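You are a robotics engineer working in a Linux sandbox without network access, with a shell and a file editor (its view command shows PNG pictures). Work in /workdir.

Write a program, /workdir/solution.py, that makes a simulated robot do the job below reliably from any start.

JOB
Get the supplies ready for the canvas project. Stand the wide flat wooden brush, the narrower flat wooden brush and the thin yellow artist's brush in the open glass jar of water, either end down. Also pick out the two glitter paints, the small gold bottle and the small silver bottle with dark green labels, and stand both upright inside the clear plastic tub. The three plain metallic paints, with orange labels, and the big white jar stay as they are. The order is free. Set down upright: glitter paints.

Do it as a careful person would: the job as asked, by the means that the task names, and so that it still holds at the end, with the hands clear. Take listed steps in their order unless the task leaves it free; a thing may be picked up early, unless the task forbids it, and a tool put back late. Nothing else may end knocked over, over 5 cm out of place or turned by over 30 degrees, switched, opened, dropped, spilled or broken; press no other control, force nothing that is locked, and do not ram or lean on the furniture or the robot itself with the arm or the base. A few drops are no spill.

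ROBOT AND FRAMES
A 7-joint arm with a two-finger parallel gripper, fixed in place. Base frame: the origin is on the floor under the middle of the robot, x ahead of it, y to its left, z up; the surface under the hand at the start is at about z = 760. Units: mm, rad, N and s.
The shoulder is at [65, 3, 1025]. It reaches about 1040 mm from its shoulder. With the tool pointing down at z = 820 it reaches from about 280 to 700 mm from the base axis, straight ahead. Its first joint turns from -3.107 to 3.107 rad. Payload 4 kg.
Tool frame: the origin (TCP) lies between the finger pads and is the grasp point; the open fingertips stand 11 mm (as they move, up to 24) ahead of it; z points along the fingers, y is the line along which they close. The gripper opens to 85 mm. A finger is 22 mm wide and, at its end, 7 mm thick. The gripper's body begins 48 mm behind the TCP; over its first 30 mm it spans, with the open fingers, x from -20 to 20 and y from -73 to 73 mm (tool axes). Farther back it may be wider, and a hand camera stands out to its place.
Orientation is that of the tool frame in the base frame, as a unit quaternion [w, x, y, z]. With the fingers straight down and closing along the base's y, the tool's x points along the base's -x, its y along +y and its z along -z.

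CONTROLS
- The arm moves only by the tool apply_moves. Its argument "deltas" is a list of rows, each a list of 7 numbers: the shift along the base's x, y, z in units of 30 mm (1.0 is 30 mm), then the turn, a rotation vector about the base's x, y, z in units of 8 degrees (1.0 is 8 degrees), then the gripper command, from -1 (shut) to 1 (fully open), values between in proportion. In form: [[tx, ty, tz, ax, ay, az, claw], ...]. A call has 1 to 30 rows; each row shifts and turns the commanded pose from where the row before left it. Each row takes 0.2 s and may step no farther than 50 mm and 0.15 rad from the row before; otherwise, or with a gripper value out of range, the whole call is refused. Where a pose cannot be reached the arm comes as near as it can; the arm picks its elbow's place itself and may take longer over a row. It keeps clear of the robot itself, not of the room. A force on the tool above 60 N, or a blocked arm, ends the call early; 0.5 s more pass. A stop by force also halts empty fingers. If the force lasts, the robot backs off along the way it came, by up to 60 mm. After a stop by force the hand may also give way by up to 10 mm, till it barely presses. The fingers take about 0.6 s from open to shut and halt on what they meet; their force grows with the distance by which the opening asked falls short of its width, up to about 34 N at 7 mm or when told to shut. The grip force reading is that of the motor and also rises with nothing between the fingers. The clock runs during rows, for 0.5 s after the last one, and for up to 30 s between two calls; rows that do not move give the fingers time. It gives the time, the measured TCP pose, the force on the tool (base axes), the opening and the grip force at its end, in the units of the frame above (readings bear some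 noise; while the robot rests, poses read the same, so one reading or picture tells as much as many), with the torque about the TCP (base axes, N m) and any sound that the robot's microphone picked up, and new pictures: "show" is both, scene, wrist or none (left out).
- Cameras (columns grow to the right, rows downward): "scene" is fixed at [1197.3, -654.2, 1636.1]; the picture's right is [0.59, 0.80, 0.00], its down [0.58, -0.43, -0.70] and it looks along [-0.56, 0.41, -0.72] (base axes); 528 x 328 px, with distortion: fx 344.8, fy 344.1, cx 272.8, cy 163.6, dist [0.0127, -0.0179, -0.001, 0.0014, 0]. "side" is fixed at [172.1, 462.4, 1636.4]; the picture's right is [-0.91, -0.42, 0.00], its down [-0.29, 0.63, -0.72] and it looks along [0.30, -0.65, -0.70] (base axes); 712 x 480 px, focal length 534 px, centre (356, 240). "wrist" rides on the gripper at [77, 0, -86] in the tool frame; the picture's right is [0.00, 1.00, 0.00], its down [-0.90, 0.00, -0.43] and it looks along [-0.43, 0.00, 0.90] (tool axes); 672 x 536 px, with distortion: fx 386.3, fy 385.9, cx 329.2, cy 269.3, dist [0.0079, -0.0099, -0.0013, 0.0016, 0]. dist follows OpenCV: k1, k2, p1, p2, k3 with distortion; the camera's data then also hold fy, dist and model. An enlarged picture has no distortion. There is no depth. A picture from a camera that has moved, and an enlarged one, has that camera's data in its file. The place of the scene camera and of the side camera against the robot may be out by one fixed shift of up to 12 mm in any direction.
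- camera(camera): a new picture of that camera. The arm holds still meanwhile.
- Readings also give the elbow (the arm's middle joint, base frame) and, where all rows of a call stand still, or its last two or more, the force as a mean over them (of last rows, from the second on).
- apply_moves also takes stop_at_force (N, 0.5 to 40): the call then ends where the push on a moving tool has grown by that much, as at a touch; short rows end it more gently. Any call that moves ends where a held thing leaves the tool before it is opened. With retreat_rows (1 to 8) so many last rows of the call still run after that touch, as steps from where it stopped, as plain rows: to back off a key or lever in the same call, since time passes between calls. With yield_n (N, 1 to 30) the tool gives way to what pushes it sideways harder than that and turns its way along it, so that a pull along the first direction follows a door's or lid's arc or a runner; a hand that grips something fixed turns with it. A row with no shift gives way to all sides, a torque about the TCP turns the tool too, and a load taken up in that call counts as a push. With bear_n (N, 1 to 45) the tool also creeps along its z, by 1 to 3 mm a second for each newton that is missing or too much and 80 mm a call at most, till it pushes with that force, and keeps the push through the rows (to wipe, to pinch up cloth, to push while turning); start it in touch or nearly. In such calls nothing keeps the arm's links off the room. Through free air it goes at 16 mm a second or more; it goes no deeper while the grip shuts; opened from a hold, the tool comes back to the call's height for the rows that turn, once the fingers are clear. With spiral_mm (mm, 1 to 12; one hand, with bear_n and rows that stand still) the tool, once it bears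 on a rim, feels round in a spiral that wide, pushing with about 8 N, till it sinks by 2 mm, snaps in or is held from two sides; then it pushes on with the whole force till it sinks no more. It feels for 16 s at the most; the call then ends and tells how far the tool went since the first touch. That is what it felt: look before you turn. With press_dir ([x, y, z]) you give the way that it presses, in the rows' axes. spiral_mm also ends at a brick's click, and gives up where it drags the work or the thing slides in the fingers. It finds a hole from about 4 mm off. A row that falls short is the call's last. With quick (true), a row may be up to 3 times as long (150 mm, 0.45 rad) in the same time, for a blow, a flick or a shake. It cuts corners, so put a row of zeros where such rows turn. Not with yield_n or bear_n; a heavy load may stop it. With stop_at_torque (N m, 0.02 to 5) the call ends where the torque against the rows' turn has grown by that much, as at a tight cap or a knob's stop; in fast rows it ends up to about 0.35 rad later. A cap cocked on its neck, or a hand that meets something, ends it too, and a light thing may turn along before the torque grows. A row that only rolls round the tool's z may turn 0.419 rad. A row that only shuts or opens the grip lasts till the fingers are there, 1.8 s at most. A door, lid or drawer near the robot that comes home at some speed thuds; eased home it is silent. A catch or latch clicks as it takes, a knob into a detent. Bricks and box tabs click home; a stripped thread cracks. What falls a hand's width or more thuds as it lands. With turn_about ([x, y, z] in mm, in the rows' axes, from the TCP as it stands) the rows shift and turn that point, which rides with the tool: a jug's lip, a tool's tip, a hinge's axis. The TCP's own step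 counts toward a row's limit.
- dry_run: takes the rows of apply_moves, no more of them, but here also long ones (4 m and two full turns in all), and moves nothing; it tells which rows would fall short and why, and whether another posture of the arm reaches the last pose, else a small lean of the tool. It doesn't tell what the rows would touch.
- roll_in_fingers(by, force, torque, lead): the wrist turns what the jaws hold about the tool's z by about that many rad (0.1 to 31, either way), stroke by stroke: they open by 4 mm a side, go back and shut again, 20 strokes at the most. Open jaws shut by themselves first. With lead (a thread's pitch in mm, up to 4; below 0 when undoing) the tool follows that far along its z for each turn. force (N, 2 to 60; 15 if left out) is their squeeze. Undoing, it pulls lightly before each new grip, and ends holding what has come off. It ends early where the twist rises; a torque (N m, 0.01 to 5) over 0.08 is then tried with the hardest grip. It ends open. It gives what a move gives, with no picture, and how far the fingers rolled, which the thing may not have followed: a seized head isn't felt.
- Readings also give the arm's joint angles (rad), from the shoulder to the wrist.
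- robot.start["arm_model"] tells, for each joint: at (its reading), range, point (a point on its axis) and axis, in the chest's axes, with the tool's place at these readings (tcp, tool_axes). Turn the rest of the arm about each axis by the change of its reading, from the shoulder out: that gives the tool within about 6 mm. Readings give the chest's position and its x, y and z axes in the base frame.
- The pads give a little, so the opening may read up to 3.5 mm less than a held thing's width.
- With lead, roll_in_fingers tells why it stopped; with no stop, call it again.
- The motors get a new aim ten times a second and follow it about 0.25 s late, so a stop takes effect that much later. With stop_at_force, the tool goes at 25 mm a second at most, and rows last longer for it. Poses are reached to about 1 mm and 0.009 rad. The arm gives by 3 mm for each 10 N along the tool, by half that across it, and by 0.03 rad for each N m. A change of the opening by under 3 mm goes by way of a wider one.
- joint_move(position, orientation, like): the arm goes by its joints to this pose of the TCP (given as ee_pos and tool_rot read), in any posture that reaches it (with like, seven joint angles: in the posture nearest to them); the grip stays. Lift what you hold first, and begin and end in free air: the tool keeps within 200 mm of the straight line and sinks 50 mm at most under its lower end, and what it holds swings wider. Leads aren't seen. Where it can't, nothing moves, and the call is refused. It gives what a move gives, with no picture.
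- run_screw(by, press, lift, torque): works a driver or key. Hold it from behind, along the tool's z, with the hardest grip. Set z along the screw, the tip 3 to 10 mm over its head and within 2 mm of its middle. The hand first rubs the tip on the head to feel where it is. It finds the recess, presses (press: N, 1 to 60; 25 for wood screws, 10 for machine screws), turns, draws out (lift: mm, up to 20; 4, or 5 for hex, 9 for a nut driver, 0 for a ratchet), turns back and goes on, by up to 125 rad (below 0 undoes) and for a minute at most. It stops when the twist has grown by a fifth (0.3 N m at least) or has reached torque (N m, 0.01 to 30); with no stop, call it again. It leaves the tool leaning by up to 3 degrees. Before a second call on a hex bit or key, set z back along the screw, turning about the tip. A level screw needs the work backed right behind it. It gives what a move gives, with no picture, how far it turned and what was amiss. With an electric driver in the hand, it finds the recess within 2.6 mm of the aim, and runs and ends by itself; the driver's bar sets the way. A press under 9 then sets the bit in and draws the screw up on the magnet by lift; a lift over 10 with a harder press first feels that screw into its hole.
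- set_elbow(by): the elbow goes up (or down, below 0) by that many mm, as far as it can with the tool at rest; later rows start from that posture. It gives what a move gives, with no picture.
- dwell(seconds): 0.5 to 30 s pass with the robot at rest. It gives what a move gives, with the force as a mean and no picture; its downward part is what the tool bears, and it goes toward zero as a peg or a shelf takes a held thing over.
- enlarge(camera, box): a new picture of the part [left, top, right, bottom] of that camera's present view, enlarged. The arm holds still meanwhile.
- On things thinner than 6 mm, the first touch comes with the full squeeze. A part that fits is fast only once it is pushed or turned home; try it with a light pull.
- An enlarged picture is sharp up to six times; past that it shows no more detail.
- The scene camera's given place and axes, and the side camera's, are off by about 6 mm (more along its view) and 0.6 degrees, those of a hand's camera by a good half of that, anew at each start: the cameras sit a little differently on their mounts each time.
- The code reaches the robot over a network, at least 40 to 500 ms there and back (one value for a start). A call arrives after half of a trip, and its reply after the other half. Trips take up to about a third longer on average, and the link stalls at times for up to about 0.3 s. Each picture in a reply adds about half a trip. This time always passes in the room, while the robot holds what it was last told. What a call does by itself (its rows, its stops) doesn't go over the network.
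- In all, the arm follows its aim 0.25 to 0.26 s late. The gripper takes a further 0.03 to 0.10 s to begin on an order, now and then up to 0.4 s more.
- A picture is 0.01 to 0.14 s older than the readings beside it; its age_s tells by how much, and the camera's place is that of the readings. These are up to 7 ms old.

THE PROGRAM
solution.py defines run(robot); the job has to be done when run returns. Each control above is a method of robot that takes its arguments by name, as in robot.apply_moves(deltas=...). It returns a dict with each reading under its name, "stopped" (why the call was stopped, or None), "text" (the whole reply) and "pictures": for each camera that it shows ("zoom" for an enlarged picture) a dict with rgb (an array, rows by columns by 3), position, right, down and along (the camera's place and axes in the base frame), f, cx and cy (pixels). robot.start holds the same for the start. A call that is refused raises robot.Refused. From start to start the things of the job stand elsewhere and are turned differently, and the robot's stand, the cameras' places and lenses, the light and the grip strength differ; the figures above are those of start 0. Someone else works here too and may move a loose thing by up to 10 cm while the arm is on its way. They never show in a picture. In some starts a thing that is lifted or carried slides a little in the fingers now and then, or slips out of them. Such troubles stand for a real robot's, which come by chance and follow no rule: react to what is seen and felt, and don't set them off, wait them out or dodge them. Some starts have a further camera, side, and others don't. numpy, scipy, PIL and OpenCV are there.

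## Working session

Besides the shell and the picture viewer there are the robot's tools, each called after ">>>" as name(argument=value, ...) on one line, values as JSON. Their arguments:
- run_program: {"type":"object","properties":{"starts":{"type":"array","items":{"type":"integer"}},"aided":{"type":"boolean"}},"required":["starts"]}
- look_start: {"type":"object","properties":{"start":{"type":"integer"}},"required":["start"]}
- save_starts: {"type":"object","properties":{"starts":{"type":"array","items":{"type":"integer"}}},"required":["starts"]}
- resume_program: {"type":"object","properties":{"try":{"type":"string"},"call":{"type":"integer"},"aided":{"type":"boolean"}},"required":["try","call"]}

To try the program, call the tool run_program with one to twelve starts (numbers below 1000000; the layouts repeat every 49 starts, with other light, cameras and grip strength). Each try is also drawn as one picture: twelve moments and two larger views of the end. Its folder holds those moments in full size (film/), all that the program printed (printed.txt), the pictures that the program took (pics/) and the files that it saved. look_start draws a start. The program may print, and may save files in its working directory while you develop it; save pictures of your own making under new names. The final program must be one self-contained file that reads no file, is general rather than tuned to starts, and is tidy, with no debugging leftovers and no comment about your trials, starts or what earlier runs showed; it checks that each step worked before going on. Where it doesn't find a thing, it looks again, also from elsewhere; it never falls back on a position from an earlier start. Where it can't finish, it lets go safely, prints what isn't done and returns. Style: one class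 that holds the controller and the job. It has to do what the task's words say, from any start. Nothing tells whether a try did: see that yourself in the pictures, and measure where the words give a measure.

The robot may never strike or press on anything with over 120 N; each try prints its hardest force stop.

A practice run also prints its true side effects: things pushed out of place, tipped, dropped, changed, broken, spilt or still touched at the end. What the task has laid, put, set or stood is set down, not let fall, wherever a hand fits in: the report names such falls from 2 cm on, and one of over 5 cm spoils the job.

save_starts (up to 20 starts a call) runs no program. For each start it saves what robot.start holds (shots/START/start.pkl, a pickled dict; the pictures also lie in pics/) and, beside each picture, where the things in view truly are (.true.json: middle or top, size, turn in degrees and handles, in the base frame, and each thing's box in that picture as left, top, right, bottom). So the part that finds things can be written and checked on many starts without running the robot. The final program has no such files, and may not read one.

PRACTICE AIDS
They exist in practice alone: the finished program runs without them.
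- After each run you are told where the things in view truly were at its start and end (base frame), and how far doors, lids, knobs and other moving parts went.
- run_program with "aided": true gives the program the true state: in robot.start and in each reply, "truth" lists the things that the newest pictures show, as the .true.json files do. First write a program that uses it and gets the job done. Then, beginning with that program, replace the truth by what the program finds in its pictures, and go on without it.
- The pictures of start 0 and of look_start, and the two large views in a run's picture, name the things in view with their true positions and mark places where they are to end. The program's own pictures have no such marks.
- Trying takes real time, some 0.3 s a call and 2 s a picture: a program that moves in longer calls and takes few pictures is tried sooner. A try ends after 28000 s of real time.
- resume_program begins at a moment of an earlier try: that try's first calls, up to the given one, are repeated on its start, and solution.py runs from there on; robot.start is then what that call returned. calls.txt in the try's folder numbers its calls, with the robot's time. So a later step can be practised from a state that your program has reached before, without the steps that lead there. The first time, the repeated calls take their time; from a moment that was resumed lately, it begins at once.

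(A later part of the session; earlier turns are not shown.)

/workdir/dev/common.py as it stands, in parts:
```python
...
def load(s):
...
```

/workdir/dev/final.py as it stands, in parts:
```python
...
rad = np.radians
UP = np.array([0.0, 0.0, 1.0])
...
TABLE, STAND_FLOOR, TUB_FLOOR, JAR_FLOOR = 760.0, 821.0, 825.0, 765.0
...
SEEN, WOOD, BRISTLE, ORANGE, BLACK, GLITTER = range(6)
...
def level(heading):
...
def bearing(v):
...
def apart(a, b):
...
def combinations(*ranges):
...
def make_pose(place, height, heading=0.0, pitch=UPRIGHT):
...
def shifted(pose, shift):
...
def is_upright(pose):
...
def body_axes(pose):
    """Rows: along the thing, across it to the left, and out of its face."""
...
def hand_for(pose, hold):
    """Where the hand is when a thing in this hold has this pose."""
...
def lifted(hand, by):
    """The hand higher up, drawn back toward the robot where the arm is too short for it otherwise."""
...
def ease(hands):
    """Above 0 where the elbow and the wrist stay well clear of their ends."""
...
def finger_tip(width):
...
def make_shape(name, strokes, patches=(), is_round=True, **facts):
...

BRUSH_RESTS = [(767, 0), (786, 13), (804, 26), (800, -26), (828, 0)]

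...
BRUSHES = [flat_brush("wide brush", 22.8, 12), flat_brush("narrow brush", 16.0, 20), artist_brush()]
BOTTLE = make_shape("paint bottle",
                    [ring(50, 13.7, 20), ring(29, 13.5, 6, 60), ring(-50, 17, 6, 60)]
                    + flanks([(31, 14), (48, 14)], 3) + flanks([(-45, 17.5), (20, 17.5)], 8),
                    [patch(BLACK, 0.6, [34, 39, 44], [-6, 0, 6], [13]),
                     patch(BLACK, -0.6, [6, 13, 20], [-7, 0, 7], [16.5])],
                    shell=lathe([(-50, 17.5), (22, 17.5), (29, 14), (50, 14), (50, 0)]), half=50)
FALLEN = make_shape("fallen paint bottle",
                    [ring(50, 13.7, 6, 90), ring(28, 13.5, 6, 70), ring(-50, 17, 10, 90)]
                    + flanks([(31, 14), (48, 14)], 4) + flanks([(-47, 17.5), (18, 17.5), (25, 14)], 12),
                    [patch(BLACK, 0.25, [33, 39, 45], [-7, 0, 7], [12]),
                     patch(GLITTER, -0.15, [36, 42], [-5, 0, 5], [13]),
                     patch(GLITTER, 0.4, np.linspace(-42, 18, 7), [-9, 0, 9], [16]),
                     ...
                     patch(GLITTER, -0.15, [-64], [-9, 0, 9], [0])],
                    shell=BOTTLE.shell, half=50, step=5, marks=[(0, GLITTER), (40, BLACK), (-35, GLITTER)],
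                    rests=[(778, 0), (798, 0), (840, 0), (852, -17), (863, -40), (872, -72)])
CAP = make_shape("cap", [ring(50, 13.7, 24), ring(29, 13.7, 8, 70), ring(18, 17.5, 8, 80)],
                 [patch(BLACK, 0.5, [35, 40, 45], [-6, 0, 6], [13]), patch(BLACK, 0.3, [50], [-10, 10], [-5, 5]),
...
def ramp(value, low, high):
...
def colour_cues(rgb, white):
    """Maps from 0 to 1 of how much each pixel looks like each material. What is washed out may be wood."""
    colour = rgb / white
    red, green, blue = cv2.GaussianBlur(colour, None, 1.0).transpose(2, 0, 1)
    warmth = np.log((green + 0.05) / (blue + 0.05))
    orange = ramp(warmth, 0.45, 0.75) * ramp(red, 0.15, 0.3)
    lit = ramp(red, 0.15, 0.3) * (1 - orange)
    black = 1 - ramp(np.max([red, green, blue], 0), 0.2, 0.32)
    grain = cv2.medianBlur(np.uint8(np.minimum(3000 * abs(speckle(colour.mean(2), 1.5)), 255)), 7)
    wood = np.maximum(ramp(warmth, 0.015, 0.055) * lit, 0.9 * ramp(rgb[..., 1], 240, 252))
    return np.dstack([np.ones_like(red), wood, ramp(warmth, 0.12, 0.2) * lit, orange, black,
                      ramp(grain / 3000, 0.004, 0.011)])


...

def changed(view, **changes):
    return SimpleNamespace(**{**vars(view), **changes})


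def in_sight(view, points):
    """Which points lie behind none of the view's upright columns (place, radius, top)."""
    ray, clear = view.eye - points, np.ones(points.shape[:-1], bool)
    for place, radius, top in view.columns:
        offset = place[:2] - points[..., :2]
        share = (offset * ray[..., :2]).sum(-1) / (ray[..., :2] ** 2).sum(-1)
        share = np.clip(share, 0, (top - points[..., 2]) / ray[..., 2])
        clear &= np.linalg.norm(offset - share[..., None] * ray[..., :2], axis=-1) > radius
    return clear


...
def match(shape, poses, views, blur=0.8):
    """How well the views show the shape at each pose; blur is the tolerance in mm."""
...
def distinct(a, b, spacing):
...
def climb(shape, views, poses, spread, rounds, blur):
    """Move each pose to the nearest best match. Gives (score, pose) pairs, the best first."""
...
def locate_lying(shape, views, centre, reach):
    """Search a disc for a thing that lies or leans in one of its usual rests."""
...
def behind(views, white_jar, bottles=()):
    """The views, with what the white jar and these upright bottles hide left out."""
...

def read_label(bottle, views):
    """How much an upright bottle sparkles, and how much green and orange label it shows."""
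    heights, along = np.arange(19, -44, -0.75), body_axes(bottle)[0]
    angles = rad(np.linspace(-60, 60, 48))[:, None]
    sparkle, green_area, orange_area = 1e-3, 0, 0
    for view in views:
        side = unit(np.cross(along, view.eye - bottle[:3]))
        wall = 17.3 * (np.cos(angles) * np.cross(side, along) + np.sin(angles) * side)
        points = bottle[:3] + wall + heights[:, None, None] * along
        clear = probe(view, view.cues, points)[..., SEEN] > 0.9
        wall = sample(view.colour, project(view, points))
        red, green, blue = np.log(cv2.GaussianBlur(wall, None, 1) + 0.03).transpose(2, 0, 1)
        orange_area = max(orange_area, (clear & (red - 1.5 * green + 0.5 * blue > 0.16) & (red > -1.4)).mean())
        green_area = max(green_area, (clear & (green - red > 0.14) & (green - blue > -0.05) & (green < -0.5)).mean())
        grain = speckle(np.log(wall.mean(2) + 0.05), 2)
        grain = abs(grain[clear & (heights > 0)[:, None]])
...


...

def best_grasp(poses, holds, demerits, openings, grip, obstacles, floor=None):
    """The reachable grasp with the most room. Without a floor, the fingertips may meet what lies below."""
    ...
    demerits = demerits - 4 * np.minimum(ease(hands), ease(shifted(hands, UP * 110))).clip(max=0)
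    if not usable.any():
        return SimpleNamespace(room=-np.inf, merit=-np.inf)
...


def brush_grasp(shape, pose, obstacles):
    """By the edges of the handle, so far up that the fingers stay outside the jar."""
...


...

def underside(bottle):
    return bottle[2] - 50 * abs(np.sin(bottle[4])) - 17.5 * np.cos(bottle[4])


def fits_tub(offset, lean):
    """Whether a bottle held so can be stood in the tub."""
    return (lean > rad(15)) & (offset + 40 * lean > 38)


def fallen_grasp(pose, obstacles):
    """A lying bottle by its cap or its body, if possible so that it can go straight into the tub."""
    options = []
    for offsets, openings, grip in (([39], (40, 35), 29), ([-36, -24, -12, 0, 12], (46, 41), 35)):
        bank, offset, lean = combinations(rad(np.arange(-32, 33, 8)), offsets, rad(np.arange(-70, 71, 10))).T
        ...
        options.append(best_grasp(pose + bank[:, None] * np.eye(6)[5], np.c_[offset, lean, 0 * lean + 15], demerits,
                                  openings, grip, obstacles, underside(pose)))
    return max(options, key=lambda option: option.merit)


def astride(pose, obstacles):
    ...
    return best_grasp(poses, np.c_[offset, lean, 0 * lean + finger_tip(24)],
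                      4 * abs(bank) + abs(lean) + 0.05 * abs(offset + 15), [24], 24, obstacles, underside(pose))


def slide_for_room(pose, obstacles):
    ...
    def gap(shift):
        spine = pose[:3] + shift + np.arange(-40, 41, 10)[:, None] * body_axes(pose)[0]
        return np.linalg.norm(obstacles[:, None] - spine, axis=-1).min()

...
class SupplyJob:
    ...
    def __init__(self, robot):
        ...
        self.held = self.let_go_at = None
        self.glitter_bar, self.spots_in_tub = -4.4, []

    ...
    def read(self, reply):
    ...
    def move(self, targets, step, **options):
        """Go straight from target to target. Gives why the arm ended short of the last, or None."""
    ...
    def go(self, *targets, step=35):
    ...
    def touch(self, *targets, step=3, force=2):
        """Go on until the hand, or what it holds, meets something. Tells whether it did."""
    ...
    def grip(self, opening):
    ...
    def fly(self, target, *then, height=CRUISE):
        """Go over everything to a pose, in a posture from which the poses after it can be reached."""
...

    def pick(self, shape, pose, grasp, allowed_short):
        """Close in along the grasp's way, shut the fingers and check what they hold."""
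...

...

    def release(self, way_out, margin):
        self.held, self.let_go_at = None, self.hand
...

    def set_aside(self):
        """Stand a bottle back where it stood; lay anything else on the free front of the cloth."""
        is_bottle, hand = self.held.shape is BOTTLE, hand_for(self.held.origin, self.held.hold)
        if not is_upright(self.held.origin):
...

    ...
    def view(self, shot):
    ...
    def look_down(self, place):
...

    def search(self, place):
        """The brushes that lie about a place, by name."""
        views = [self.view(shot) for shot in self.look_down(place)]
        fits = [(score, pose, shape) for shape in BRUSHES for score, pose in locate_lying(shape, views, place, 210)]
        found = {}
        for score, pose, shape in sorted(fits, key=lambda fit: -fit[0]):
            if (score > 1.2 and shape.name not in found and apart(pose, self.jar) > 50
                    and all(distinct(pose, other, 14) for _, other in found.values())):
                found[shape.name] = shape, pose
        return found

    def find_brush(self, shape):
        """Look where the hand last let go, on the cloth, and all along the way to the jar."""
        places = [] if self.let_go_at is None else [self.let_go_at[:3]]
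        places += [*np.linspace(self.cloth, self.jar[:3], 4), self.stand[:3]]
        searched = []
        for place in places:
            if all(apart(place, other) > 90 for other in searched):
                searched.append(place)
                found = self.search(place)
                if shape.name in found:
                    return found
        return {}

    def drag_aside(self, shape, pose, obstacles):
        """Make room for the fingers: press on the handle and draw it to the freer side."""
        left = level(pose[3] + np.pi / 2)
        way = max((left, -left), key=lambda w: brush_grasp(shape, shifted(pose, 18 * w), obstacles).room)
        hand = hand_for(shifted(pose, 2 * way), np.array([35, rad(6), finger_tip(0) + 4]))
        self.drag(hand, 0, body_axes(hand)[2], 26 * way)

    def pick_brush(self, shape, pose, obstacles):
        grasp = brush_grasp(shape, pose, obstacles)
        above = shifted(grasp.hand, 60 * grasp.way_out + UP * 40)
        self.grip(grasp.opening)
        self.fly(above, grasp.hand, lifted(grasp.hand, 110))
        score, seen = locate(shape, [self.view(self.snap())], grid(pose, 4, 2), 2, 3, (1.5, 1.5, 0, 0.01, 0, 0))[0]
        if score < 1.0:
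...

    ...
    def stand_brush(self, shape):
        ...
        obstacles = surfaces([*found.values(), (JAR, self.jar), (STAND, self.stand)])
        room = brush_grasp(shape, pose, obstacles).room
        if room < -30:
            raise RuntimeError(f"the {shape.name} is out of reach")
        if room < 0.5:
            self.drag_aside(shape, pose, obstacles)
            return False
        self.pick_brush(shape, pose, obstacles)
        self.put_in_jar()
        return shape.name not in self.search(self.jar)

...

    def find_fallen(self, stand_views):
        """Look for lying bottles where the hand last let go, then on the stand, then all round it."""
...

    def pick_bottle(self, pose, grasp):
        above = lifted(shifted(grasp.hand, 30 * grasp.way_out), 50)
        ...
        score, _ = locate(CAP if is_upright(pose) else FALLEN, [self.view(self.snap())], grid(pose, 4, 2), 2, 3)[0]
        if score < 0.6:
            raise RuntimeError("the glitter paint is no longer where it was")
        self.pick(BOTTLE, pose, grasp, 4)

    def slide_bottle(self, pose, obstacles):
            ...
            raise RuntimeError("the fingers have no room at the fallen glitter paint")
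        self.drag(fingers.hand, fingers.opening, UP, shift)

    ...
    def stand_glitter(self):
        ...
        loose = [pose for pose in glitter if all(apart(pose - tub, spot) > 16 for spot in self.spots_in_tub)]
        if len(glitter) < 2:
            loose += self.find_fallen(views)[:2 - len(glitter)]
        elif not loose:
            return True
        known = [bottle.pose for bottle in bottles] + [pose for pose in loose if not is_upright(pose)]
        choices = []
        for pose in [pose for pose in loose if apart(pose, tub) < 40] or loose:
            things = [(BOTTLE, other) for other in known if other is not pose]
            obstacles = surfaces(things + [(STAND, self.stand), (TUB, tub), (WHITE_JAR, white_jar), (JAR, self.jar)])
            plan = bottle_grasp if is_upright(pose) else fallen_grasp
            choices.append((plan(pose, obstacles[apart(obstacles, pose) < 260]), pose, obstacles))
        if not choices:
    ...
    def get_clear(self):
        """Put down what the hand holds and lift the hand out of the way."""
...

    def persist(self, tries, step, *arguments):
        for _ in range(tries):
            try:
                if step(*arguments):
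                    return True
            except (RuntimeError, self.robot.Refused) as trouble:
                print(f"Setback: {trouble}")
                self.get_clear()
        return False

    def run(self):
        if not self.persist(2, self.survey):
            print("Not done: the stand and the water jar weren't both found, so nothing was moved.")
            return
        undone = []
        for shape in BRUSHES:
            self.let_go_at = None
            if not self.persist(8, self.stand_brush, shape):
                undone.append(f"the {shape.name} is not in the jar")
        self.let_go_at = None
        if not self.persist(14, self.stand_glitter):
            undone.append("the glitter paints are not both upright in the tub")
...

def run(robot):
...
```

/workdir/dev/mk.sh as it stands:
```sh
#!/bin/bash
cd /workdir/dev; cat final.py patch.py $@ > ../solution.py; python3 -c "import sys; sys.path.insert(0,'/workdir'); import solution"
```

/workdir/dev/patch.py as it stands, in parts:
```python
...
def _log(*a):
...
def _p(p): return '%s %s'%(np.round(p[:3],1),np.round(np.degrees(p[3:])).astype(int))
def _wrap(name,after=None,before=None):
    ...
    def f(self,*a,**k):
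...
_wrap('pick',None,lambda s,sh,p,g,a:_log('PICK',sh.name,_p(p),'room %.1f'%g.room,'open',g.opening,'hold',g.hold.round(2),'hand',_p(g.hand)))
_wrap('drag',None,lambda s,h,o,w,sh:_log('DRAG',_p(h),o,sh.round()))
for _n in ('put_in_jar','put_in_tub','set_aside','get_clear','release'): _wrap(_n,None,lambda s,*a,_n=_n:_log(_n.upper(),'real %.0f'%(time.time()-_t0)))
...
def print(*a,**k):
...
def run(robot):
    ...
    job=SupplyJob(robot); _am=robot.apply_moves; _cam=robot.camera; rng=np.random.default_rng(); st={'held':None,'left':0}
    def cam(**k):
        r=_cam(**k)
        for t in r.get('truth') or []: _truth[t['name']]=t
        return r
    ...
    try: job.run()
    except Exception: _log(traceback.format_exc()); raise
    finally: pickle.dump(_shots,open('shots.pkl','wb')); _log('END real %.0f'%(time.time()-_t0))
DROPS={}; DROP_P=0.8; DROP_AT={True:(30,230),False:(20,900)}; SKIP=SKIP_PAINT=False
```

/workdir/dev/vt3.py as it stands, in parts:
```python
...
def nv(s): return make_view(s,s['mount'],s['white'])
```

```bash
cd /workdir/dev; python3 - <<'E'
s=open('final.py').read()
a='''    wood = np.maximum(ramp(warmth, 0.015, 0.055) * lit, 0.9 * ramp(rgb[..., 1], 240, 252))
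    return np.dstack([np.ones_like(red), wood, ramp(warmth, 0.12, 0.2) * lit, orange, black,
                      ramp(grain / 3000, 0.004, 0.011)])
'''
b='''    glitter = ramp(grain / (np.percentile(grain, 80) + 1), 0.7, 1.8)
    wood = np.maximum(ramp(warmth, 0.015, 0.055) * lit, 0.9 * ramp(rgb[..., 1], 240, 252))
    return np.dstack([np.ones_like(red), wood, ramp(warmth, 0.12, 0.2) * lit, orange, black, glitter])
'''
assert a in s; s=s.replace(a,b).replace("(40, BLACK), (-35, GLITTER)]","(40, BLACK), (-25, GLITTER)]")
open('final.py','w').write(s)
E
cat > t_fall.py <<'E'
from vt3 import *
P=lambda p:'%s %s'%(p[:3].round(),np.degrees(p[3:5]).round())
for d in pickle.load(open('fall.pkl','rb')):
    if d['run'].endswith('1032') and d['n']>5: continue
    vs=[nv(s) for s in d['stand']+d['down']]; a=d['a']; wj=make_pose(a[1],821); B=[make_pose(b,872) for b in a[2:]]
    place=np.mean([v.eye for v in vs[-2:]],0); place+=15*level(bearing(place)); t=time.time()
    r=locate_lying(FALLEN,behind(vs,wj,B),place,230); k=[]
    for s,p in r:
        if all(apart(p,o)>20 for _,o in k): k.append((s,p))
    print(d['run'][-4:],d['n'],d['k'],place[:2].round(),*['%.2f %s;'%(s,P(p)) for s,p in k[:2]],round(time.time()-t))
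E
python3 t_fall.py | sed 's/  */ /g'
```

```text
016 2 1 [860. 52.] 1.05 [808. -2. 837.] [210. -2.]; 0.78 [1053. 16. 839.] [105. 7.]; 14
016 3 1 [857. -68.] 1.14 [807. -2. 837.] [210. -1.]; 0.75 [1045. 14. 842.] [343. -2.]; 14
1036 2 1 [849. -73.] 1.25 [835. 42. 840.] [163. -1.]; 0.88 [759. 61. 841.] [347. -1.]; 31
1036 3 1 [810. 46.] 1.28 [822. 17. 837.] [196. 1.]; 1.01 [748. -4. 832.] [15. -6.]; 24
1055 3 1 [ 566. -586.] 1.16 [ 578. -606. 840.] [216. -2.]; 0.88 [ 758. -678. 829.] [320. -20.]; 30
1055 4 1 [ 566. -587.] 1.18 [ 578. -605. 841.] [216. -0.]; 0.78 [ 787. -673. 830.] [49. 3.]; 30
1032 5 1 [883. 93.] 0.92 [975. 91. 875.] [242. -75.]; 0.79 [1058. 5. 809.] [125. -10.]; 29
1032 5 2 [864. -17.] 0.93 [976. 90. 875.] [238. -76.]; 0.65 [1067. 71. 786.] [29. -3.]; 27
1032 5 3 [653. -13.] 0.71 [537. 152. 829.] [254. -8.]; 0.64 [ 532. -149. 860.] [ 93. -23.]; 16
1032 5 4 [821. 246.] 1.00 [977. 90. 873.] [230. -76.]; 19
1032 5 5 [ 812. -278.] 0.72 [ 717. -489. 856.] [295. -68.]; 0.67 [ 935. -472. 805.] [166. -4.]; 21
1032 5 6 [517. 214.] 0.70 [503. 59. 844.] [ 91. -19.]; 0.61 [480. 3. 768.] [87. 8.]; 18
1032 5 7 [ 508. -235.] 0.75 [363. -72. 790.] [276. 7.]; 0.65 [493. -54. 773.] [258. -0.]; 21
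1041 4 1 [844. 7.] 1.14 [960. 47. 836.] [ 35. -12.]; 0.94 [1052. -5. 866.] [130. -33.]; 37
1041 4 2 [868. -65.] 1.03 [960. 48. 838.] [33. 3.]; 0.74 [1020. 25. 853.] [ 94. -17.]; 32
1041 4 3 [659. -49.] 0.66 [549. 105. 854.] [252. -3.]; 0.62 [ 838. -188. 868.] [160. -33.]; 19
1041 4 4 [843. 202.] 1.18 [964. 47. 832.] [ 39. -19.]; 0.86 [755. 406. 849.] [332. -26.]; 29
1041 4 5 [ 801. -324.] 0.93 [ 644. -424. 865.] [325. -47.]; 0.82 [ 599. -407. 777.] [272. -10.]; 21
```

```bash
cd /workdir/dev; python3 - <<'E'
s=open('final.py').read()
def rep(a,b,n=1):
    global s
    assert s.count(a)==n,(s.count(a),a); s=s.replace(a,b)
def between(a,b,new):
    global s
    i=s.index(a); j=s.index(b,i); s=s[:i]+new+s[j:]
# geometry
old=s[s.index('def changed(view, **changes):'):s.index('def in_sight(')]
rep(old,'')
rep('''BRUSH_RESTS = [''','''def changed(record, **changes):
    return SimpleNamespace(**{**vars(record), **changes})


BRUSH_RESTS = [''')
rep('''CAP = make_shape("cap",''','''FALLEN_OUTLINE = changed(FALLEN, weights=0 * FALLEN.weights)
CAP = make_shape("cap",''')
old=s[s.index('def underside(bottle):'):s.index('def fits_tub(')]
rep(old,'')
rep('''def read_label(bottle, views):''','''def underside(bottle):
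    return bottle[..., 2] - 50 * abs(np.sin(bottle[..., 4])) - 17.5 * np.cos(bottle[..., 4])


def settle(bottle, views, floor):
    """Refit a fallen bottle so that it rests on the floor, or on something just above it."""
    starts = bottle + combinations(*[np.arange(-9, 10, 3)] * 2, [0, 5, 12], [-0.12, 0, 0.12], rad(np.arange(-24, 25, 6)), [0])
    starts[:, 2] += floor + 1 - underside(starts) + starts[:, 2] - bottle[2]
    best = starts[np.argsort(-match(FALLEN, starts, views, 1.5))[:6]]
    return climb(FALLEN, views, best, np.array([1.5, 1.5, 0.7, 0.04, 0.02, 0]), 14, 1.0)[0]


def read_label(bottle, views):''')
# grasps
between('def best_grasp(','    if not usable.any():','''def best_grasp(poses, holds, demerits, openings, grip, obstacles, missed=(), floor=None):
    """The reachable grasp with the most room, unlike those that missed.

    Without a floor, the fingertips may meet what lies below.
    """
    hands = hand_for(poses, holds)
    usable = ease(hands) > -0.1
    demerits = demerits - 4 * np.minimum(ease(hands), ease(shifted(hands, UP * 110))).clip(max=0)
    for hand in missed:
        alike = abs(body_axes(hands) - body_axes(hand)).max((1, 2)) < 0.15
        demerits = demerits + 3 * (alike & (np.linalg.norm((hands - hand)[:, :3], axis=1) < 8))
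''')
between('def brush_grasp(','def fits_tub(','''def brush_grasp(shape, pose, obstacles, missed=()):
    """By the edges of the handle, so far up that the fingers stay outside the jar."""
    slides = np.array([0, -5, 5, 10])
    holds = combinations(shape.half / 2 + slides, [rad(6)], [finger_tip(shape.grip) - 11])
    return best_grasp(np.tile(pose, (len(holds), 1)), holds, 0.1 * abs(slides), shape.openings, shape.grip,
                      obstacles, missed)


def brush_press(pose, obstacles):
    """The shut fingertips on a brush's handle, to draw it aside."""
    holds = combinations([35, 20, 50, 65, 0, -20], [rad(6)], [finger_tip(0) + 4])
    return best_grasp(np.tile(pose, (len(holds), 1)), holds, 0.05 * abs(holds[:, 0] - 35), [0], 0,
                      obstacles[obstacles[:, 2] > pose[2] + 40])


def bottle_grasp(pose, obstacles, missed=()):
    """An upright bottle by its cap, from above and from the robot's side."""
    turn, offset, lean, ahead = combinations(rad(np.arange(-70, 71, 5)), [39, 42], rad(np.arange(20, 71, 5)), [13, 17]).T
    poses = pose + (bearing(pose) - pose[3] + turn)[:, None] * np.eye(6)[5]
    demerits = abs(turn) + 1.5 * abs(lean - rad(60)) + 0.3 * (offset - 39) + 0.3 * (ahead - 13)
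    return best_grasp(poses, np.c_[offset, lean, ahead], demerits, (38, 35), 29, obstacles, missed)


''')
rep('def fallen_grasp(pose, obstacles):','def fallen_grasp(pose, obstacles, missed=()):')
rep('openings, grip, obstacles, underside(pose)))','openings, grip, obstacles, missed, underside(pose)))')
rep('[24], 24, obstacles, underside(pose))','[24], 24, obstacles, (), underside(pose))')
rep('return np.linalg.norm(obstacles[:, None] - spine, axis=-1).min()','return np.linalg.norm(obstacles[:, None] - spine, axis=-1).min(initial=50)')
rep('''self.glitter_bar, self.spots_in_tub = -4.4, []''','''self.glitter_bar, self.spots_in_tub, self.missed = -4.4, [], []''')
between('    def pick(self, shape','    def release(','''    def approach(self, target):
        if self.touch(target, step=8, force=6):
            self.go(lifted(self.aim, 40), step=10)
            raise RuntimeError("something is in the hand's way")

    def pick(self, shape, pose, grasp, allowed_short):
        """Close in along the grasp's way, shut the fingers and check what they hold."""
        near = lifted(shifted(grasp.hand, 30 * grasp.way_out), 0)
        self.missed.append(grasp.hand)
        self.approach(near)
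        if self.touch(grasp.hand, force=3):
            self.go(shifted(self.aim, grasp.way_out), step=3)
        short = max(0, (self.hand - grasp.hand)[:3] @ grasp.way_out)
        if short < allowed_short:
            self.grip(0)
            if abs(self.width - grasp.grip) < 4:
                hold = grasp.hold + short * np.eye(3)[0 if is_upright(pose) else 2]
                self.held, self.missed = SimpleNamespace(shape=shape, hold=hold, origin=pose, taken_at=self.aim), []
                return self.go(lifted(self.aim, 50), step=15)
            self.grip(grasp.opening)
        self.go(near, step=10)
        raise RuntimeError(f"the fingers missed the {shape.name}")

    def drag(self, fingers, way_out, shift):
        """Press the fingertips lightly on a thing, draw it along and lift them off."""
        self.grip(fingers.opening)
        self.fly(lifted(shifted(fingers.hand, 60 * way_out), 0), fingers.hand)
        self.approach(shifted(fingers.hand, 14 * way_out))
        if self.touch(shifted(fingers.hand, -6 * way_out), step=2):
            self.move([shifted(self.aim, shift)], 2, bear_n=3, press_dir=(-way_out).tolist())
        self.go(lifted(shifted(self.aim, 70 * way_out), 0))

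''')
rep('''is_bottle, hand = self.held.shape is BOTTLE, hand_for(self.held.origin, self.held.hold)''','''is_bottle, hand = self.held.shape is BOTTLE, self.held.taken_at''')
between('    def search(self, place):','    def pick_brush(','''    def search(self, place):
        """The brushes that lie about a place, or lean on the stand, by name."""
        views = [self.view(shot) for shot in self.look_down(place)]
        fits = [(score, pose, shape) for shape in BRUSHES for score, pose in locate_lying(shape, views, place, 210)]
        found = {}
        for score, pose, shape in sorted(fits, key=lambda fit: -fit[0]):
            rests = pose[2] + shape.half * abs(np.sin(pose[4])) < TABLE + 50 or apart(pose, self.stand) < 290
            if (score > 1.15 and rests and shape.name not in found and apart(pose, self.jar) > 50
                    and all(distinct(pose, other, 14) for _, other in found.values())):
                found[shape.name] = shape, np.r_[pose[:5], pose[5] * (pose[2] > TABLE + 14)]
        return found

    def find_brush(self, shape):
        """Look where the hand last let go, on the cloth, and all along the way to the jar."""
        places = [] if self.let_go_at is None else [self.let_go_at[:3]]
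        places += [*np.linspace(self.cloth, self.jar[:3], 4), self.stand[:3]]
        searched = []
        for place in places:
            if all(apart(place, other) > 90 for other in searched):
                searched.append(place)
                found = self.search(place)
                if shape.name in found and apart(found[shape.name][1], place) > 110:
                    found = self.search(found[shape.name][1])
                if shape.name in found:
                    return found
        return {}

    def drag_aside(self, shape, pose, obstacles):
        """Make room for the fingers: press on the handle and draw it to the freer side."""
        left = level(pose[3] + np.pi / 2)
        way = max((left, -left), key=lambda w: brush_grasp(shape, shifted(pose, 18 * w), obstacles).room)
        fingers = brush_press(shifted(pose, 2 * way), obstacles)
        if fingers.room < 0:
            raise RuntimeError(f"the fingers have no room at the {shape.name}")
        self.drag(fingers, fingers.way_out, 26 * way)

''')
rep('''    def pick_brush(self, shape, pose, obstacles):
        grasp = brush_grasp(shape, pose, obstacles)
''','''    def pick_brush(self, shape, pose, grasp):
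''')
rep('''        room = brush_grasp(shape, pose, obstacles).room
        if room < -30:
            raise RuntimeError(f"the {shape.name} is out of reach")
        if room < 0.5:
            self.drag_aside(shape, pose, obstacles)
            return False
        self.pick_brush(shape, pose, obstacles)
''','''        grasp = brush_grasp(shape, pose, obstacles, self.missed)
        if grasp.room < 0.5:
            self.drag_aside(shape, pose, obstacles)
            return False
        self.pick_brush(shape, pose, grasp)
''')
between('    def find_fallen(self','    def pick_bottle(','''    def find_fallen(self, stand_views, white_jar, upright):
        """Look for a fallen glitter paint where the hand last let go, then on the stand, then round it."""
        def views_at(place):
            return behind([self.view(shot) for shot in self.look_down(place)], white_jar, upright)

        places = [] if self.let_go_at is None else [self.let_go_at[:3]]
        places += [self.stand[:3] + reach * level(bearing(self.stand) + rad(turn))
                   for reach, turn in ((0, 0), (250, 180), (280, 100), (280, -100), (430, 180))]
        for place in places:
            views = behind(stand_views, white_jar, upright) + views_at(place)
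            for _, pose in locate_lying(FALLEN, views, place, 230):
                if match(FALLEN_OUTLINE, pose, views) > 0.33 and all(apart(pose, other) > 28 for other in upright):
                    if apart(pose, place) > 60:
                        views = views[:-2] + views_at(pose)
                    score, pose = settle(pose, views, STAND_FLOOR if apart(pose, self.stand) < 175 else TABLE)
                    if score > 0.8 and match(FALLEN_OUTLINE, pose, views) > 0.36:
                        return [pose]
                    break
        return []

''')
rep('''        if score < 0.6:
            raise RuntimeError("the glitter paint is no longer where it was")
        self.pick(BOTTLE, pose, grasp, 4)''','''        if score < 0.55:
            raise RuntimeError("the glitter paint is no longer where it was")
        self.pick(BOTTLE, pose, grasp, min(7, 48.5 - grasp.hold[0]) if is_upright(pose) else 4)''')
rep('self.drag(fingers.hand, fingers.opening, UP, shift)','self.drag(fingers, UP, shift)')
rep('''        if len(glitter) < 2:
            loose += self.find_fallen(views)[:2 - len(glitter)]
        elif not loose:
            return True
        known = [bottle.pose for bottle in bottles] + [pose for pose in loose if not is_upright(pose)]
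''','''        known = [bottle.pose for bottle in bottles]
        if len(glitter) < 2:
            fallen = self.find_fallen(views, white_jar, known)
            loose, known = loose + fallen, known + fallen
        elif not loose:
            return True
''')
rep('choices.append((plan(pose, obstacles[apart(obstacles, pose) < 260]), pose, obstacles))','choices.append((plan(pose, obstacles[apart(obstacles, pose) < 260], self.missed), pose, obstacles))')
between('    def persist(self','    def run(self):','''    def persist(self, tries, step, *arguments):
        """Repeat a step until it reports success, but not once it keeps failing in the same way."""
        self.let_go_at, troubles = None, []
        for _ in range(tries):
            try:
                if step(*arguments):
                    return True
                troubles = []
            except (RuntimeError, self.robot.Refused) as trouble:
                print(f"Setback: {trouble}")
                self.get_clear()
                troubles.append(str(trouble))
                if troubles[-4:].count(troubles[-1]) == 4:
                    break
        return False

''')
rep('''        undone = []
        for shape in BRUSHES:
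            self.let_go_at = None
            if not self.persist(8, self.stand_brush, shape):
                undone.append(f"the {shape.name} is not in the jar")
        self.let_go_at = None
''','''        undone = [f"the {shape.name} is not in the jar" for shape in BRUSHES
                  if not self.persist(8, self.stand_brush, shape)]
''')
open('final.py','w').write(s)
p=open('patch.py').read()
p=p.replace("_wrap('drag',None,lambda s,h,o,w,sh:_log('DRAG',_p(h),o,sh.round()))","_wrap('drag',None,lambda s,f,w,sh:_log('DRAG',_p(f.hand),f.opening,'room %.1f'%f.room,f.hold.round(1),sh.round()))\n_wrap('find_fallen',lambda s,r,*a:_log('FALLEN',*map(_p,r)))\n_settle=settle\ndef settle(p,v,f):\n    r=_settle(p,v,f); _log('  settle',_p(p),'->','%.2f %.2f'%(r[0],match(FALLEN_OUTLINE,r[1],v)),_p(r[1])); return r")
p=p.replace("""    def cam(**k):
""","""    def cam(**k):
        if time.time()-_t0>CAP_S: _log('REAL TIME CAP'); raise KeyboardInterrupt
""").replace("    except Exception: _log(","    except KeyboardInterrupt: pass\n    except Exception: _log(").replace("DROPS={};","CAP_S=4500; DROPS={};")
open('patch.py','w').write(p)
E
cat > t_fall.py <<'E'
from vt3 import *
P=lambda p:'%s %s'%(p[:3].round(),np.degrees(p[3:5]).round())
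for d in pickle.load(open('fall.pkl','rb')):
    if d['run'].endswith('1032') and (d['n']>5 or d['k']>4): continue
    vs=[nv(s) for s in d['stand']+d['down']]; a=d['a']; wj=make_pose(a[1],821); B=[make_pose(b,872) for b in a[2:]]
    place=np.mean([v.eye for v in vs[-2:]],0); place+=15*level(bearing(place)); t=time.time(); m=behind(vs,wj,B)
    for s,p in locate_lying(FALLEN,m,place,230):
        if match(FALLEN_OUTLINE,p,m)>.33:
            s2,q=settle(p,m,821); print(d['run'][-4:],d['n'],d['k'],'%.2f %.2f'%(s,match(FALLEN_OUTLINE,p,m)),P(p),'-> %.2f %.2f'%(s2,match(FALLEN_OUTLINE,q,m)),P(q),round(time.time()-t)); break
    else: print(d['run'][-4:],d['n'],d['k'],'none')
E
python3 t_fall.py | sed 's/  */ /g'
```

```text
016 2 1 1.05 0.73 [808. -2. 837.] [210. -2.] -> 1.05 0.73 [808. -1. 837.] [210. -1.] 15
016 3 1 1.14 0.79 [807. -2. 837.] [210. -1.] -> 1.15 0.79 [807. -2. 837.] [210. -1.] 16
1036 2 1 1.25 0.70 [835. 42. 840.] [163. -1.] -> 1.25 0.70 [835. 42. 840.] [163. -2.] 35
1036 3 1 1.28 0.84 [822. 17. 837.] [196. 1.] -> 1.28 0.84 [822. 17. 837.] [196. 1.] 28
1055 3 1 1.16 0.73 [ 578. -606. 840.] [216. -2.] -> 1.16 0.73 [ 578. -606. 840.] [216. -3.] 32
1055 4 1 1.18 0.75 [ 578. -605. 841.] [216. -0.] -> 1.18 0.74 [ 578. -605. 841.] [216. -1.] 35
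1032 5 1 0.92 0.74 [975. 91. 875.] [242. -75.] -> 0.93 0.78 [975. 89. 880.] [239. -75.] 36
1032 5 2 0.93 0.78 [976. 90. 875.] [238. -76.] -> 0.94 0.76 [975. 89. 880.] [242. -76.] 33
1032 5 3 none
1032 5 4 1.00 0.81 [977. 90. 873.] [230. -76.] -> 1.00 0.81 [977. 90. 873.] [229. -76.] 29
1041 4 1 1.14 0.63 [960. 47. 836.] [ 35. -12.] -> 1.11 0.59 [962. 48. 839.] [32. 0.] 42
1041 4 2 1.03 0.56 [960. 48. 838.] [33. 3.] -> 1.06 0.62 [957. 46. 841.] [33. -3.] 44
1041 4 3 0.62 0.34 [ 838. -188. 868.] [160. -33.] -> 0.67 0.43 [ 848. -191. 869.] [162. -20.] 26
1041 4 4 1.18 0.67 [964. 47. 832.] [ 39. -19.] -> 1.18 0.71 [957. 46. 841.] [33. -3.] 36
1041 4 5 none
```

```bash
cd /workdir/dev; python3 - <<'E'
s=open('final.py').read()
i=s.index('def settle('); j=s.index('def read_label(')
s=s[:i]+'''def settle(bottle, views, floor):
    """Refit a fallen bottle so that it rests on the floor, or on something just above it."""
    shifts, fits = np.arange(-9, 10, 3), []
    starts = bottle + combinations(shifts, shifts, [0], [-0.12, 0, 0.12], rad(np.arange(-24, 25, 6)), [0])
    for lift in (1, 6, 13):
        starts[:, 2] += floor + lift - underside(starts)
        best = starts[np.argsort(-match(FALLEN, starts, views, 1.5))[:3]]
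        score, pose = climb(FALLEN, views, best, np.array([1.5, 1.5, 0.5, 0.04, 0.02, 0]), 14, 1.0)[0]
        fits.append((score - 0.006 * lift, pose))
    return max(fits, key=lambda fit: fit[0])


'''+s[j:]
open('final.py','w').write(s)
E
sed -i "s/    if d\['run'\].endswith('1032') and (d\['n'\]>5 or d\['k'\]>4): continue/    if (d['run'][-2:],d['n'],d['k']) not in [('32',5,1),('41',4,1),('16',2,1)]: continue/" t_fall.py; python3 t_fall.py | sed 's/  */ /g'; bash mk.sh; python3 -m pyflakes final.py 2>&1 | head
```

```text
016 2 1 1.05 0.73 [808. -2. 837.] [210. -2.] -> 1.02 0.70 [807. -2. 838.] [210. -3.] 17
1032 5 1 0.92 0.74 [975. 91. 875.] [242. -75.] -> 0.91 0.74 [975. 91. 875.] [242. -75.] 34
1041 4 1 1.14 0.63 [960. 47. 836.] [ 35. -12.] -> 1.09 0.60 [961. 48. 839.] [32. 0.] 39
python3.13: No module named pyflakes
```

>>> run_program(starts=[1029,1031,1032,1041,1045,1051])

```text
start 1029: the program ran to its end; ended at 660 s after 326 calls; force stops 0; side effects: none; picture: runs/019_start1029/film.png
truly, at the start (base frame, mm): wide chip brush middle [686.0, -132.0, 803.0], turned -10.0 degrees; rinsing jar middle [318.0, -446.0, 817.0], turned -110.0 degrees; round display stand middle [904.0, -66.0, 794.0], turned -90.0 degrees; narrow chip brush middle [682.0, -88.0, 806.0], turned -6.0 degrees; yellow artist brush middle [675.0, -64.0, 802.0], turned 0.0 degrees; gold glitter paint bottle middle [865.0, 43.0, 867.0], turned -93.0 degrees; clear mixing tub middle [843.0, -67.0, 854.0], turned -90.0 degrees; silver glitter paint bottle middle [889.0, 12.0, 867.0], turned -76.0 degrees
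truly, at the end (base frame, mm): wide chip brush middle [310.0, -465.0, 853.0], turned 75.0 degrees; rinsing jar middle [318.0, -446.0, 817.0], turned -110.0 degrees; round display stand middle [904.0, -66.0, 794.0], turned -90.0 degrees; narrow chip brush middle [315.0, -457.0, 852.0], turned 72.0 degrees; yellow artist brush middle [321.0, -443.0, 847.0], turned 70.0 degrees; gold glitter paint bottle middle [866.0, -68.0, 871.0], turned -60.0 degrees; clear mixing tub middle [843.0, -67.0, 854.0], turned -90.0 degrees; silver glitter paint bottle middle [823.0, -65.0, 871.0], turned -66.0 degrees; silver glitter paint flip lid middle [823.0, -65.0, 923.0], turned to -0.0 degrees (shut 0.0, open 150.0); black bottle cap middle [823.0, -65.0, 912.0], turned -66.0 degrees; gold glitter paint flip lid middle [866.0, -68.0, 923.0], turned to -0.0 degrees (shut 0.0, open 150.0); black bottle cap middle [866.0, -68.0, 912.0], turned -60.0 degrees; brown jar lid middle [961.0, -40.0, 945.0], turned -89.0 degrees; gold paint flip lid middle [911.0, -122.0, 919.0], turned to -0.0 degrees (shut 0.0, open 150.0); black bottle cap middle [911.0, -122.0, 908.0], turned -98.0 degrees; base paint jar middle [961.0, -40.0, 885.0], turned -89.0 degrees
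truly, parts that move: pearl paint flip lid turns from 0 (shut) to 150 (open) degrees: -0 at the start, -0 to -0 on the way, -0 at the end; gold paint flip lid turns from 0 (shut) to 150 (open) degrees: -0 at the start, -0 to -0 on the way, -0 at the end; silver paint flip lid turns from 0 (shut) to 150 (open) degrees: -0 at the start, -0 to -0 on the way, -0 at the end; silver glitter paint flip lid turns from 0 (shut) to 150 (open) degrees: -0 at the start, -0 to -0 on the way, -0 at the end; gold glitter paint flip lid turns from 0 (shut) to 150 (open) degrees: -0 at the start, -0 to -0 on the way, -0 at the end
Done.

start 1031: the program ran to its end; ended at 678 s after 327 calls; force stops 0; side effects: none; picture: runs/019_start1031/film.png
truly, at the start (base frame, mm): wide chip brush middle [686.0, -32.0, 803.0], turned -10.0 degrees; rinsing jar middle [310.0, -271.0, 817.0], turned -60.0 degrees; round display stand middle [904.0, 34.0, 794.0], turned -90.0 degrees; narrow chip brush middle [682.0, 12.0, 806.0], turned -6.0 degrees; yellow artist brush middle [675.0, 36.0, 802.0], turned 0.0 degrees; gold glitter paint bottle middle [1003.0, -35.0, 867.0], turned 67.0 degrees; clear mixing tub middle [843.0, 33.0, 854.0], turned -90.0 degrees; silver glitter paint bottle middle [851.0, 147.0, 867.0], turned -51.0 degrees; drop cloth middle [643.0, 9.0, 763.0]; zip bag middle [723.0, 132.0, 789.0]
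truly, at the end (base frame, mm): wide chip brush middle [300.0, -289.0, 852.0], turned 64.0 degrees; rinsing jar middle [310.0, -271.0, 817.0], turned -60.0 degrees; round display stand middle [904.0, 34.0, 794.0], turned -90.0 degrees; narrow chip brush middle [305.0, -282.0, 851.0], turned 64.0 degrees; yellow artist brush middle [308.0, -267.0, 847.0], turned 64.0 degrees; gold glitter paint bottle middle [824.0, 33.0, 871.0], turned 46.0 degrees; clear mixing tub middle [843.0, 33.0, 854.0], turned -90.0 degrees; silver glitter paint bottle middle [867.0, 34.0, 871.0], turned -59.0 degrees; gold glitter paint flip lid middle [824.0, 33.0, 923.0], turned to -0.0 degrees (shut 0.0, open 150.0); black bottle cap middle [824.0, 33.0, 912.0], turned 46.0 degrees; silver glitter paint flip lid middle [867.0, 34.0, 923.0], turned to -0.0 degrees (shut 0.0, open 150.0); black bottle cap middle [867.0, 34.0, 912.0], turned -59.0 degrees; brown jar lid middle [961.0, 60.0, 945.0], turned -89.0 degrees; gold paint flip lid middle [911.0, -22.0, 919.0], turned to -0.0 degrees (shut 0.0, open 150.0); black bottle cap middle [911.0, -22.0, 908.0], turned -98.0 degrees; pearl paint flip lid middle [885.0, -68.0, 919.0], turned to -0.0 degrees (shut 0.0, open 150.0)
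truly, parts that move: pearl paint flip lid turns from 0 (shut) to 150 (open) degrees: -0 at the start, -0 to -0 on the way, -0 at the end; gold paint flip lid turns from 0 (shut) to 150 (open) degrees: -0 at the start, -0 to -0 on the way, -0 at the end; silver paint flip lid turns from 0 (shut) to 150 (open) degrees: -0 at the start, -0 to -0 on the way, -0 at the end; silver glitter paint flip lid turns from 0 (shut) to 150 (open) degrees: -0 at the start, -0 to -0 on the way, -0 at the end; gold glitter paint flip lid turns from 0 (shut) to 150 (open) degrees: -0 at the start, -0 to -0 on the way, -0 at the end
Done.

start 1032: the program ran to its end; ended at 911 s after 381 calls; force stops 0; side effects: none; picture: runs/019_start1032/film.png
truly, at the start (base frame, mm): wide chip brush middle [686.0, -82.0, 803.0], turned -10.0 degrees; rinsing jar middle [325.0, -55.0, 817.0], turned 80.0 degrees; round display stand middle [904.0, -16.0, 794.0], turned -90.0 degrees; narrow chip brush middle [682.0, -38.0, 806.0], turned -6.0 degrees; yellow artist brush middle [675.0, -14.0, 802.0], turned 0.0 degrees; gold glitter paint bottle middle [974.0, 97.0, 867.0], turned 97.0 degrees; clear mixing tub middle [843.0, -17.0, 854.0], turned -90.0 degrees; silver glitter paint bottle middle [849.0, 91.0, 867.0], turned -47.0 degrees
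truly, at the end (base frame, mm): wide chip brush middle [325.0, -75.0, 852.0], turned 91.0 degrees; rinsing jar middle [325.0, -55.0, 817.0], turned 80.0 degrees; round display stand middle [904.0, -16.0, 794.0], turned -90.0 degrees; narrow chip brush middle [324.0, -66.0, 851.0], turned 91.0 degrees; yellow artist brush middle [325.0, -52.0, 848.0], turned 90.0 degrees; gold glitter paint bottle middle [821.0, -18.0, 871.0], turned 124.0 degrees; clear mixing tub middle [843.0, -17.0, 854.0], turned -90.0 degrees; silver glitter paint bottle middle [865.0, -18.0, 871.0], turned -54.0 degrees; gold glitter paint flip lid middle [822.0, -17.0, 923.0], turned to -0.0 degrees (shut 0.0, open 150.0); black bottle cap middle [821.0, -18.0, 912.0], turned 124.0 degrees; silver glitter paint flip lid middle [865.0, -18.0, 923.0], turned to -0.0 degrees (shut 0.0, open 150.0); black bottle cap middle [865.0, -18.0, 912.0], turned -54.0 degrees; brown jar lid middle [961.0, 10.0, 945.0], turned -89.0 degrees; gold paint flip lid middle [911.0, -72.0, 919.0], turned to -0.0 degrees (shut 0.0, open 150.0); black bottle cap middle [911.0, -72.0, 908.0], turned -98.0 degrees; base paint jar middle [961.0, 10.0, 885.0], turned -89.0 degrees
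truly, parts that move: pearl paint flip lid turns from 0 (shut) to 150 (open) degrees: -0 at the start, -0 to -0 on the way, -0 at the end; gold paint flip lid turns from 0 (shut) to 150 (open) degrees: -0 at the start, -0 to -0 on the way, -0 at the end; silver paint flip lid turns from 0 (shut) to 150 (open) degrees: -0 at the start, -0 to -0 on the way, -0 at the end; silver glitter paint flip lid turns from 0 (shut) to 150 (open) degrees: -0 at the start, -0 to -0 on the way, -0 at the end; gold glitter paint flip lid turns from 0 (shut) to 150 (open) degrees: -0 at the start, -0 to -0 on the way, -0 at the end
Setback: the paint bottle slipped out of the fingers
Done.

start 1041: the program ran to its end; ended at 673 s after 328 calls; force stops 0; side effects: none; picture: runs/019_start1041/film.png
truly, at the start (base frame, mm): wide chip brush middle [686.0, -132.0, 803.0], turned -10.0 degrees; rinsing jar middle [400.0, -519.0, 817.0], turned 138.0 degrees; round display stand middle [904.0, -66.0, 794.0], turned -90.0 degrees; narrow chip brush middle [682.0, -88.0, 806.0], turned -6.0 degrees; yellow artist brush middle [675.0, -64.0, 802.0], turned 0.0 degrees; gold glitter paint bottle middle [865.0, 43.0, 867.0], turned -93.0 degrees; clear mixing tub middle [843.0, -67.0, 854.0], turned -90.0 degrees; silver glitter paint bottle middle [889.0, 12.0, 867.0], turned -76.0 degrees; drop cloth middle [643.0, -91.0, 763.0]
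truly, at the end (base frame, mm): wide chip brush middle [400.0, -539.0, 852.0], turned 90.0 degrees; rinsing jar middle [400.0, -519.0, 817.0], turned 138.0 degrees; round display stand middle [904.0, -66.0, 794.0], turned -90.0 degrees; narrow chip brush middle [401.0, -530.0, 851.0], turned 89.0 degrees; yellow artist brush middle [401.0, -515.0, 847.0], turned 90.0 degrees; gold glitter paint bottle middle [867.0, -68.0, 871.0], turned -60.0 degrees; clear mixing tub middle [843.0, -67.0, 854.0], turned -90.0 degrees; silver glitter paint bottle middle [821.0, -65.0, 871.0], turned -56.0 degrees; silver glitter paint flip lid middle [821.0, -65.0, 923.0], turned to -0.0 degrees (shut 0.0, open 150.0); black bottle cap middle [821.0, -65.0, 912.0], turned -56.0 degrees; gold glitter paint flip lid middle [867.0, -68.0, 923.0], turned to -0.0 degrees (shut 0.0, open 150.0); black bottle cap middle [867.0, -68.0, 912.0], turned -60.0 degrees; brown jar lid middle [961.0, -40.0, 945.0], turned -89.0 degrees; gold paint flip lid middle [911.0, -122.0, 919.0], turned to -0.0 degrees (shut 0.0, open 150.0); black bottle cap middle [911.0, -122.0, 908.0], turned -98.0 degrees; base paint jar middle [961.0, -40.0, 885.0], turned -89.0 degrees
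truly, parts that move: pearl paint flip lid turns from 0 (shut) to 150 (open) degrees: -0 at the start, -0 to -0 on the way, -0 at the end; gold paint flip lid turns from 0 (shut) to 150 (open) degrees: -0 at the start, -0 to -0 on the way, -0 at the end; silver paint flip lid turns from 0 (shut) to 150 (open) degrees: -0 at the start, -0 to -0 on the way, -0 at the end; silver glitter paint flip lid turns from 0 (shut) to 150 (open) degrees: -0 at the start, -0 to -0 on the way, -0 at the end; gold glitter paint flip lid turns from 0 (shut) to 150 (open) degrees: -0 at the start, -0 to -0 on the way, -0 at the end
Done.

start 1045: the program ran to its end; ended at 794 s after 380 calls; force stops 0; side effects: none; picture: runs/019_start1045/film.png
truly, at the start (base frame, mm): wide chip brush middle [686.0, 68.0, 803.0], turned -10.0 degrees; rinsing jar middle [306.0, -192.0, 817.0], turned 145.0 degrees; round display stand middle [904.0, 134.0, 794.0], turned -90.0 degrees; narrow chip brush middle [682.0, 112.0, 806.0], turned -6.0 degrees; yellow artist brush middle [675.0, 136.0, 802.0], turned 0.0 degrees; gold glitter paint bottle middle [828.0, 239.0, 867.0], turned -10.0 degrees; clear mixing tub middle [843.0, 133.0, 854.0], turned -90.0 degrees; silver glitter paint bottle middle [889.0, 212.0, 867.0], turned -76.0 degrees; small white canvas middle [600.0, -375.0, 768.0], turned -90.0 degrees
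truly, at the end (base frame, mm): wide chip brush middle [299.0, -211.0, 852.0], turned 70.0 degrees; rinsing jar middle [306.0, -192.0, 817.0], turned 145.0 degrees; round display stand middle [904.0, 134.0, 794.0], turned -90.0 degrees; narrow chip brush middle [301.0, -203.0, 851.0], turned 71.0 degrees; yellow artist brush middle [308.0, -189.0, 847.0], turned 72.0 degrees; gold glitter paint bottle middle [866.0, 135.0, 871.0], turned -17.0 degrees; clear mixing tub middle [843.0, 133.0, 854.0], turned -90.0 degrees; silver glitter paint bottle middle [821.0, 130.0, 871.0], turned -46.0 degrees; silver glitter paint flip lid middle [821.0, 130.0, 923.0], turned to -0.0 degrees (shut 0.0, open 150.0); black bottle cap middle [821.0, 130.0, 912.0], turned -46.0 degrees; gold glitter paint flip lid middle [865.0, 134.0, 923.0], turned to -0.0 degrees (shut 0.0, open 150.0); black bottle cap middle [866.0, 135.0, 912.0], turned -17.0 degrees; brown jar lid middle [961.0, 160.0, 945.0], turned -89.0 degrees; gold paint flip lid middle [911.0, 78.0, 919.0], turned to -0.0 degrees (shut 0.0, open 150.0); black bottle cap middle [911.0, 78.0, 908.0], turned -98.0 degrees; pearl paint flip lid middle [885.0, 32.0, 919.0], turned to -0.0 degrees (shut 0.0, open 150.0)
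truly, parts that move: pearl paint flip lid turns from 0 (shut) to 150 (open) degrees: -0 at the start, -0 to -0 on the way, -0 at the end; silver paint flip lid turns from 0 (shut) to 150 (open) degrees: -0 at the start, -0 to -0 on the way, -0 at the end; gold paint flip lid turns from 0 (shut) to 150 (open) degrees: -0 at the start, -0 to -0 on the way, -0 at the end; silver glitter paint flip lid turns from 0 (shut) to 150 (open) degrees: -0 at the start, -0 to -0 on the way, -0 at the end; gold glitter paint flip lid turns from 0 (shut) to 150 (open) degrees: -0 at the start, -0 to -0 on the way, -0 at the end
Done.

start 1051: the program ran to its end; ended at 853 s after 432 calls; force stops 0; side effects: none; picture: runs/019_start1051/film.png
truly, at the start (base frame, mm): wide chip brush middle [686.0, -132.0, 803.0], turned -10.0 degrees; rinsing jar middle [340.0, -128.0, 817.0], turned 95.0 degrees; round display stand middle [904.0, -66.0, 794.0], turned -90.0 degrees; narrow chip brush middle [682.0, -88.0, 806.0], turned -6.0 degrees; yellow artist brush middle [675.0, -64.0, 802.0], turned 0.0 degrees; gold glitter paint bottle middle [865.0, 43.0, 867.0], turned -93.0 degrees; clear mixing tub middle [843.0, -67.0, 854.0], turned -90.0 degrees; silver glitter paint bottle middle [926.0, 48.0, 867.0], turned 81.0 degrees
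truly, at the end (base frame, mm): wide chip brush middle [336.0, -148.0, 852.0], turned 78.0 degrees; rinsing jar middle [340.0, -128.0, 817.0], turned 95.0 degrees; round display stand middle [904.0, -66.0, 794.0], turned -90.0 degrees; narrow chip brush middle [338.0, -139.0, 851.0], turned 78.0 degrees; yellow artist brush middle [342.0, -125.0, 847.0], turned 78.0 degrees; gold glitter paint bottle middle [865.0, -67.0, 871.0], turned -115.0 degrees; clear mixing tub middle [843.0, -67.0, 854.0], turned -90.0 degrees; silver glitter paint bottle middle [822.0, -65.0, 871.0], turned 94.0 degrees; silver glitter paint flip lid middle [822.0, -65.0, 923.0], turned to -0.0 degrees (shut 0.0, open 150.0); black bottle cap middle [822.0, -65.0, 912.0], turned 94.0 degrees; gold glitter paint flip lid middle [865.0, -67.0, 923.0], turned to -0.0 degrees (shut 0.0, open 150.0); black bottle cap middle [865.0, -67.0, 912.0], turned -115.0 degrees; brown jar lid middle [961.0, -40.0, 945.0], turned -89.0 degrees; gold paint flip lid middle [911.0, -122.0, 919.0], turned to -0.0 degrees (shut 0.0, open 150.0); black bottle cap middle [911.0, -122.0, 908.0], turned -98.0 degrees; base paint jar middle [961.0, -40.0, 885.0], turned -89.0 degrees
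truly, parts that move: pearl paint flip lid turns from 0 (shut) to 150 (open) degrees: -0 at the start, -0 to -0 on the way, -0 at the end; gold paint flip lid turns from 0 (shut) to 150 (open) degrees: -0 at the start, -0 to -0 on the way, -0 at the end; silver paint flip lid turns from 0 (shut) to 150 (open) degrees: -0 at the start, -0 to -0 on the way, -0 at the end; gold glitter paint flip lid turns from 0 (shut) to 150 (open) degrees: -0 at the start, -0 to -0 on the way, -0 at the end; silver glitter paint flip lid turns from 0 (shut) to 150 (open) degrees: -0 at the start, -0 to -0 on the way, -0 at the end
Setback: the paint bottle slipped out of the fingers
Done.
```

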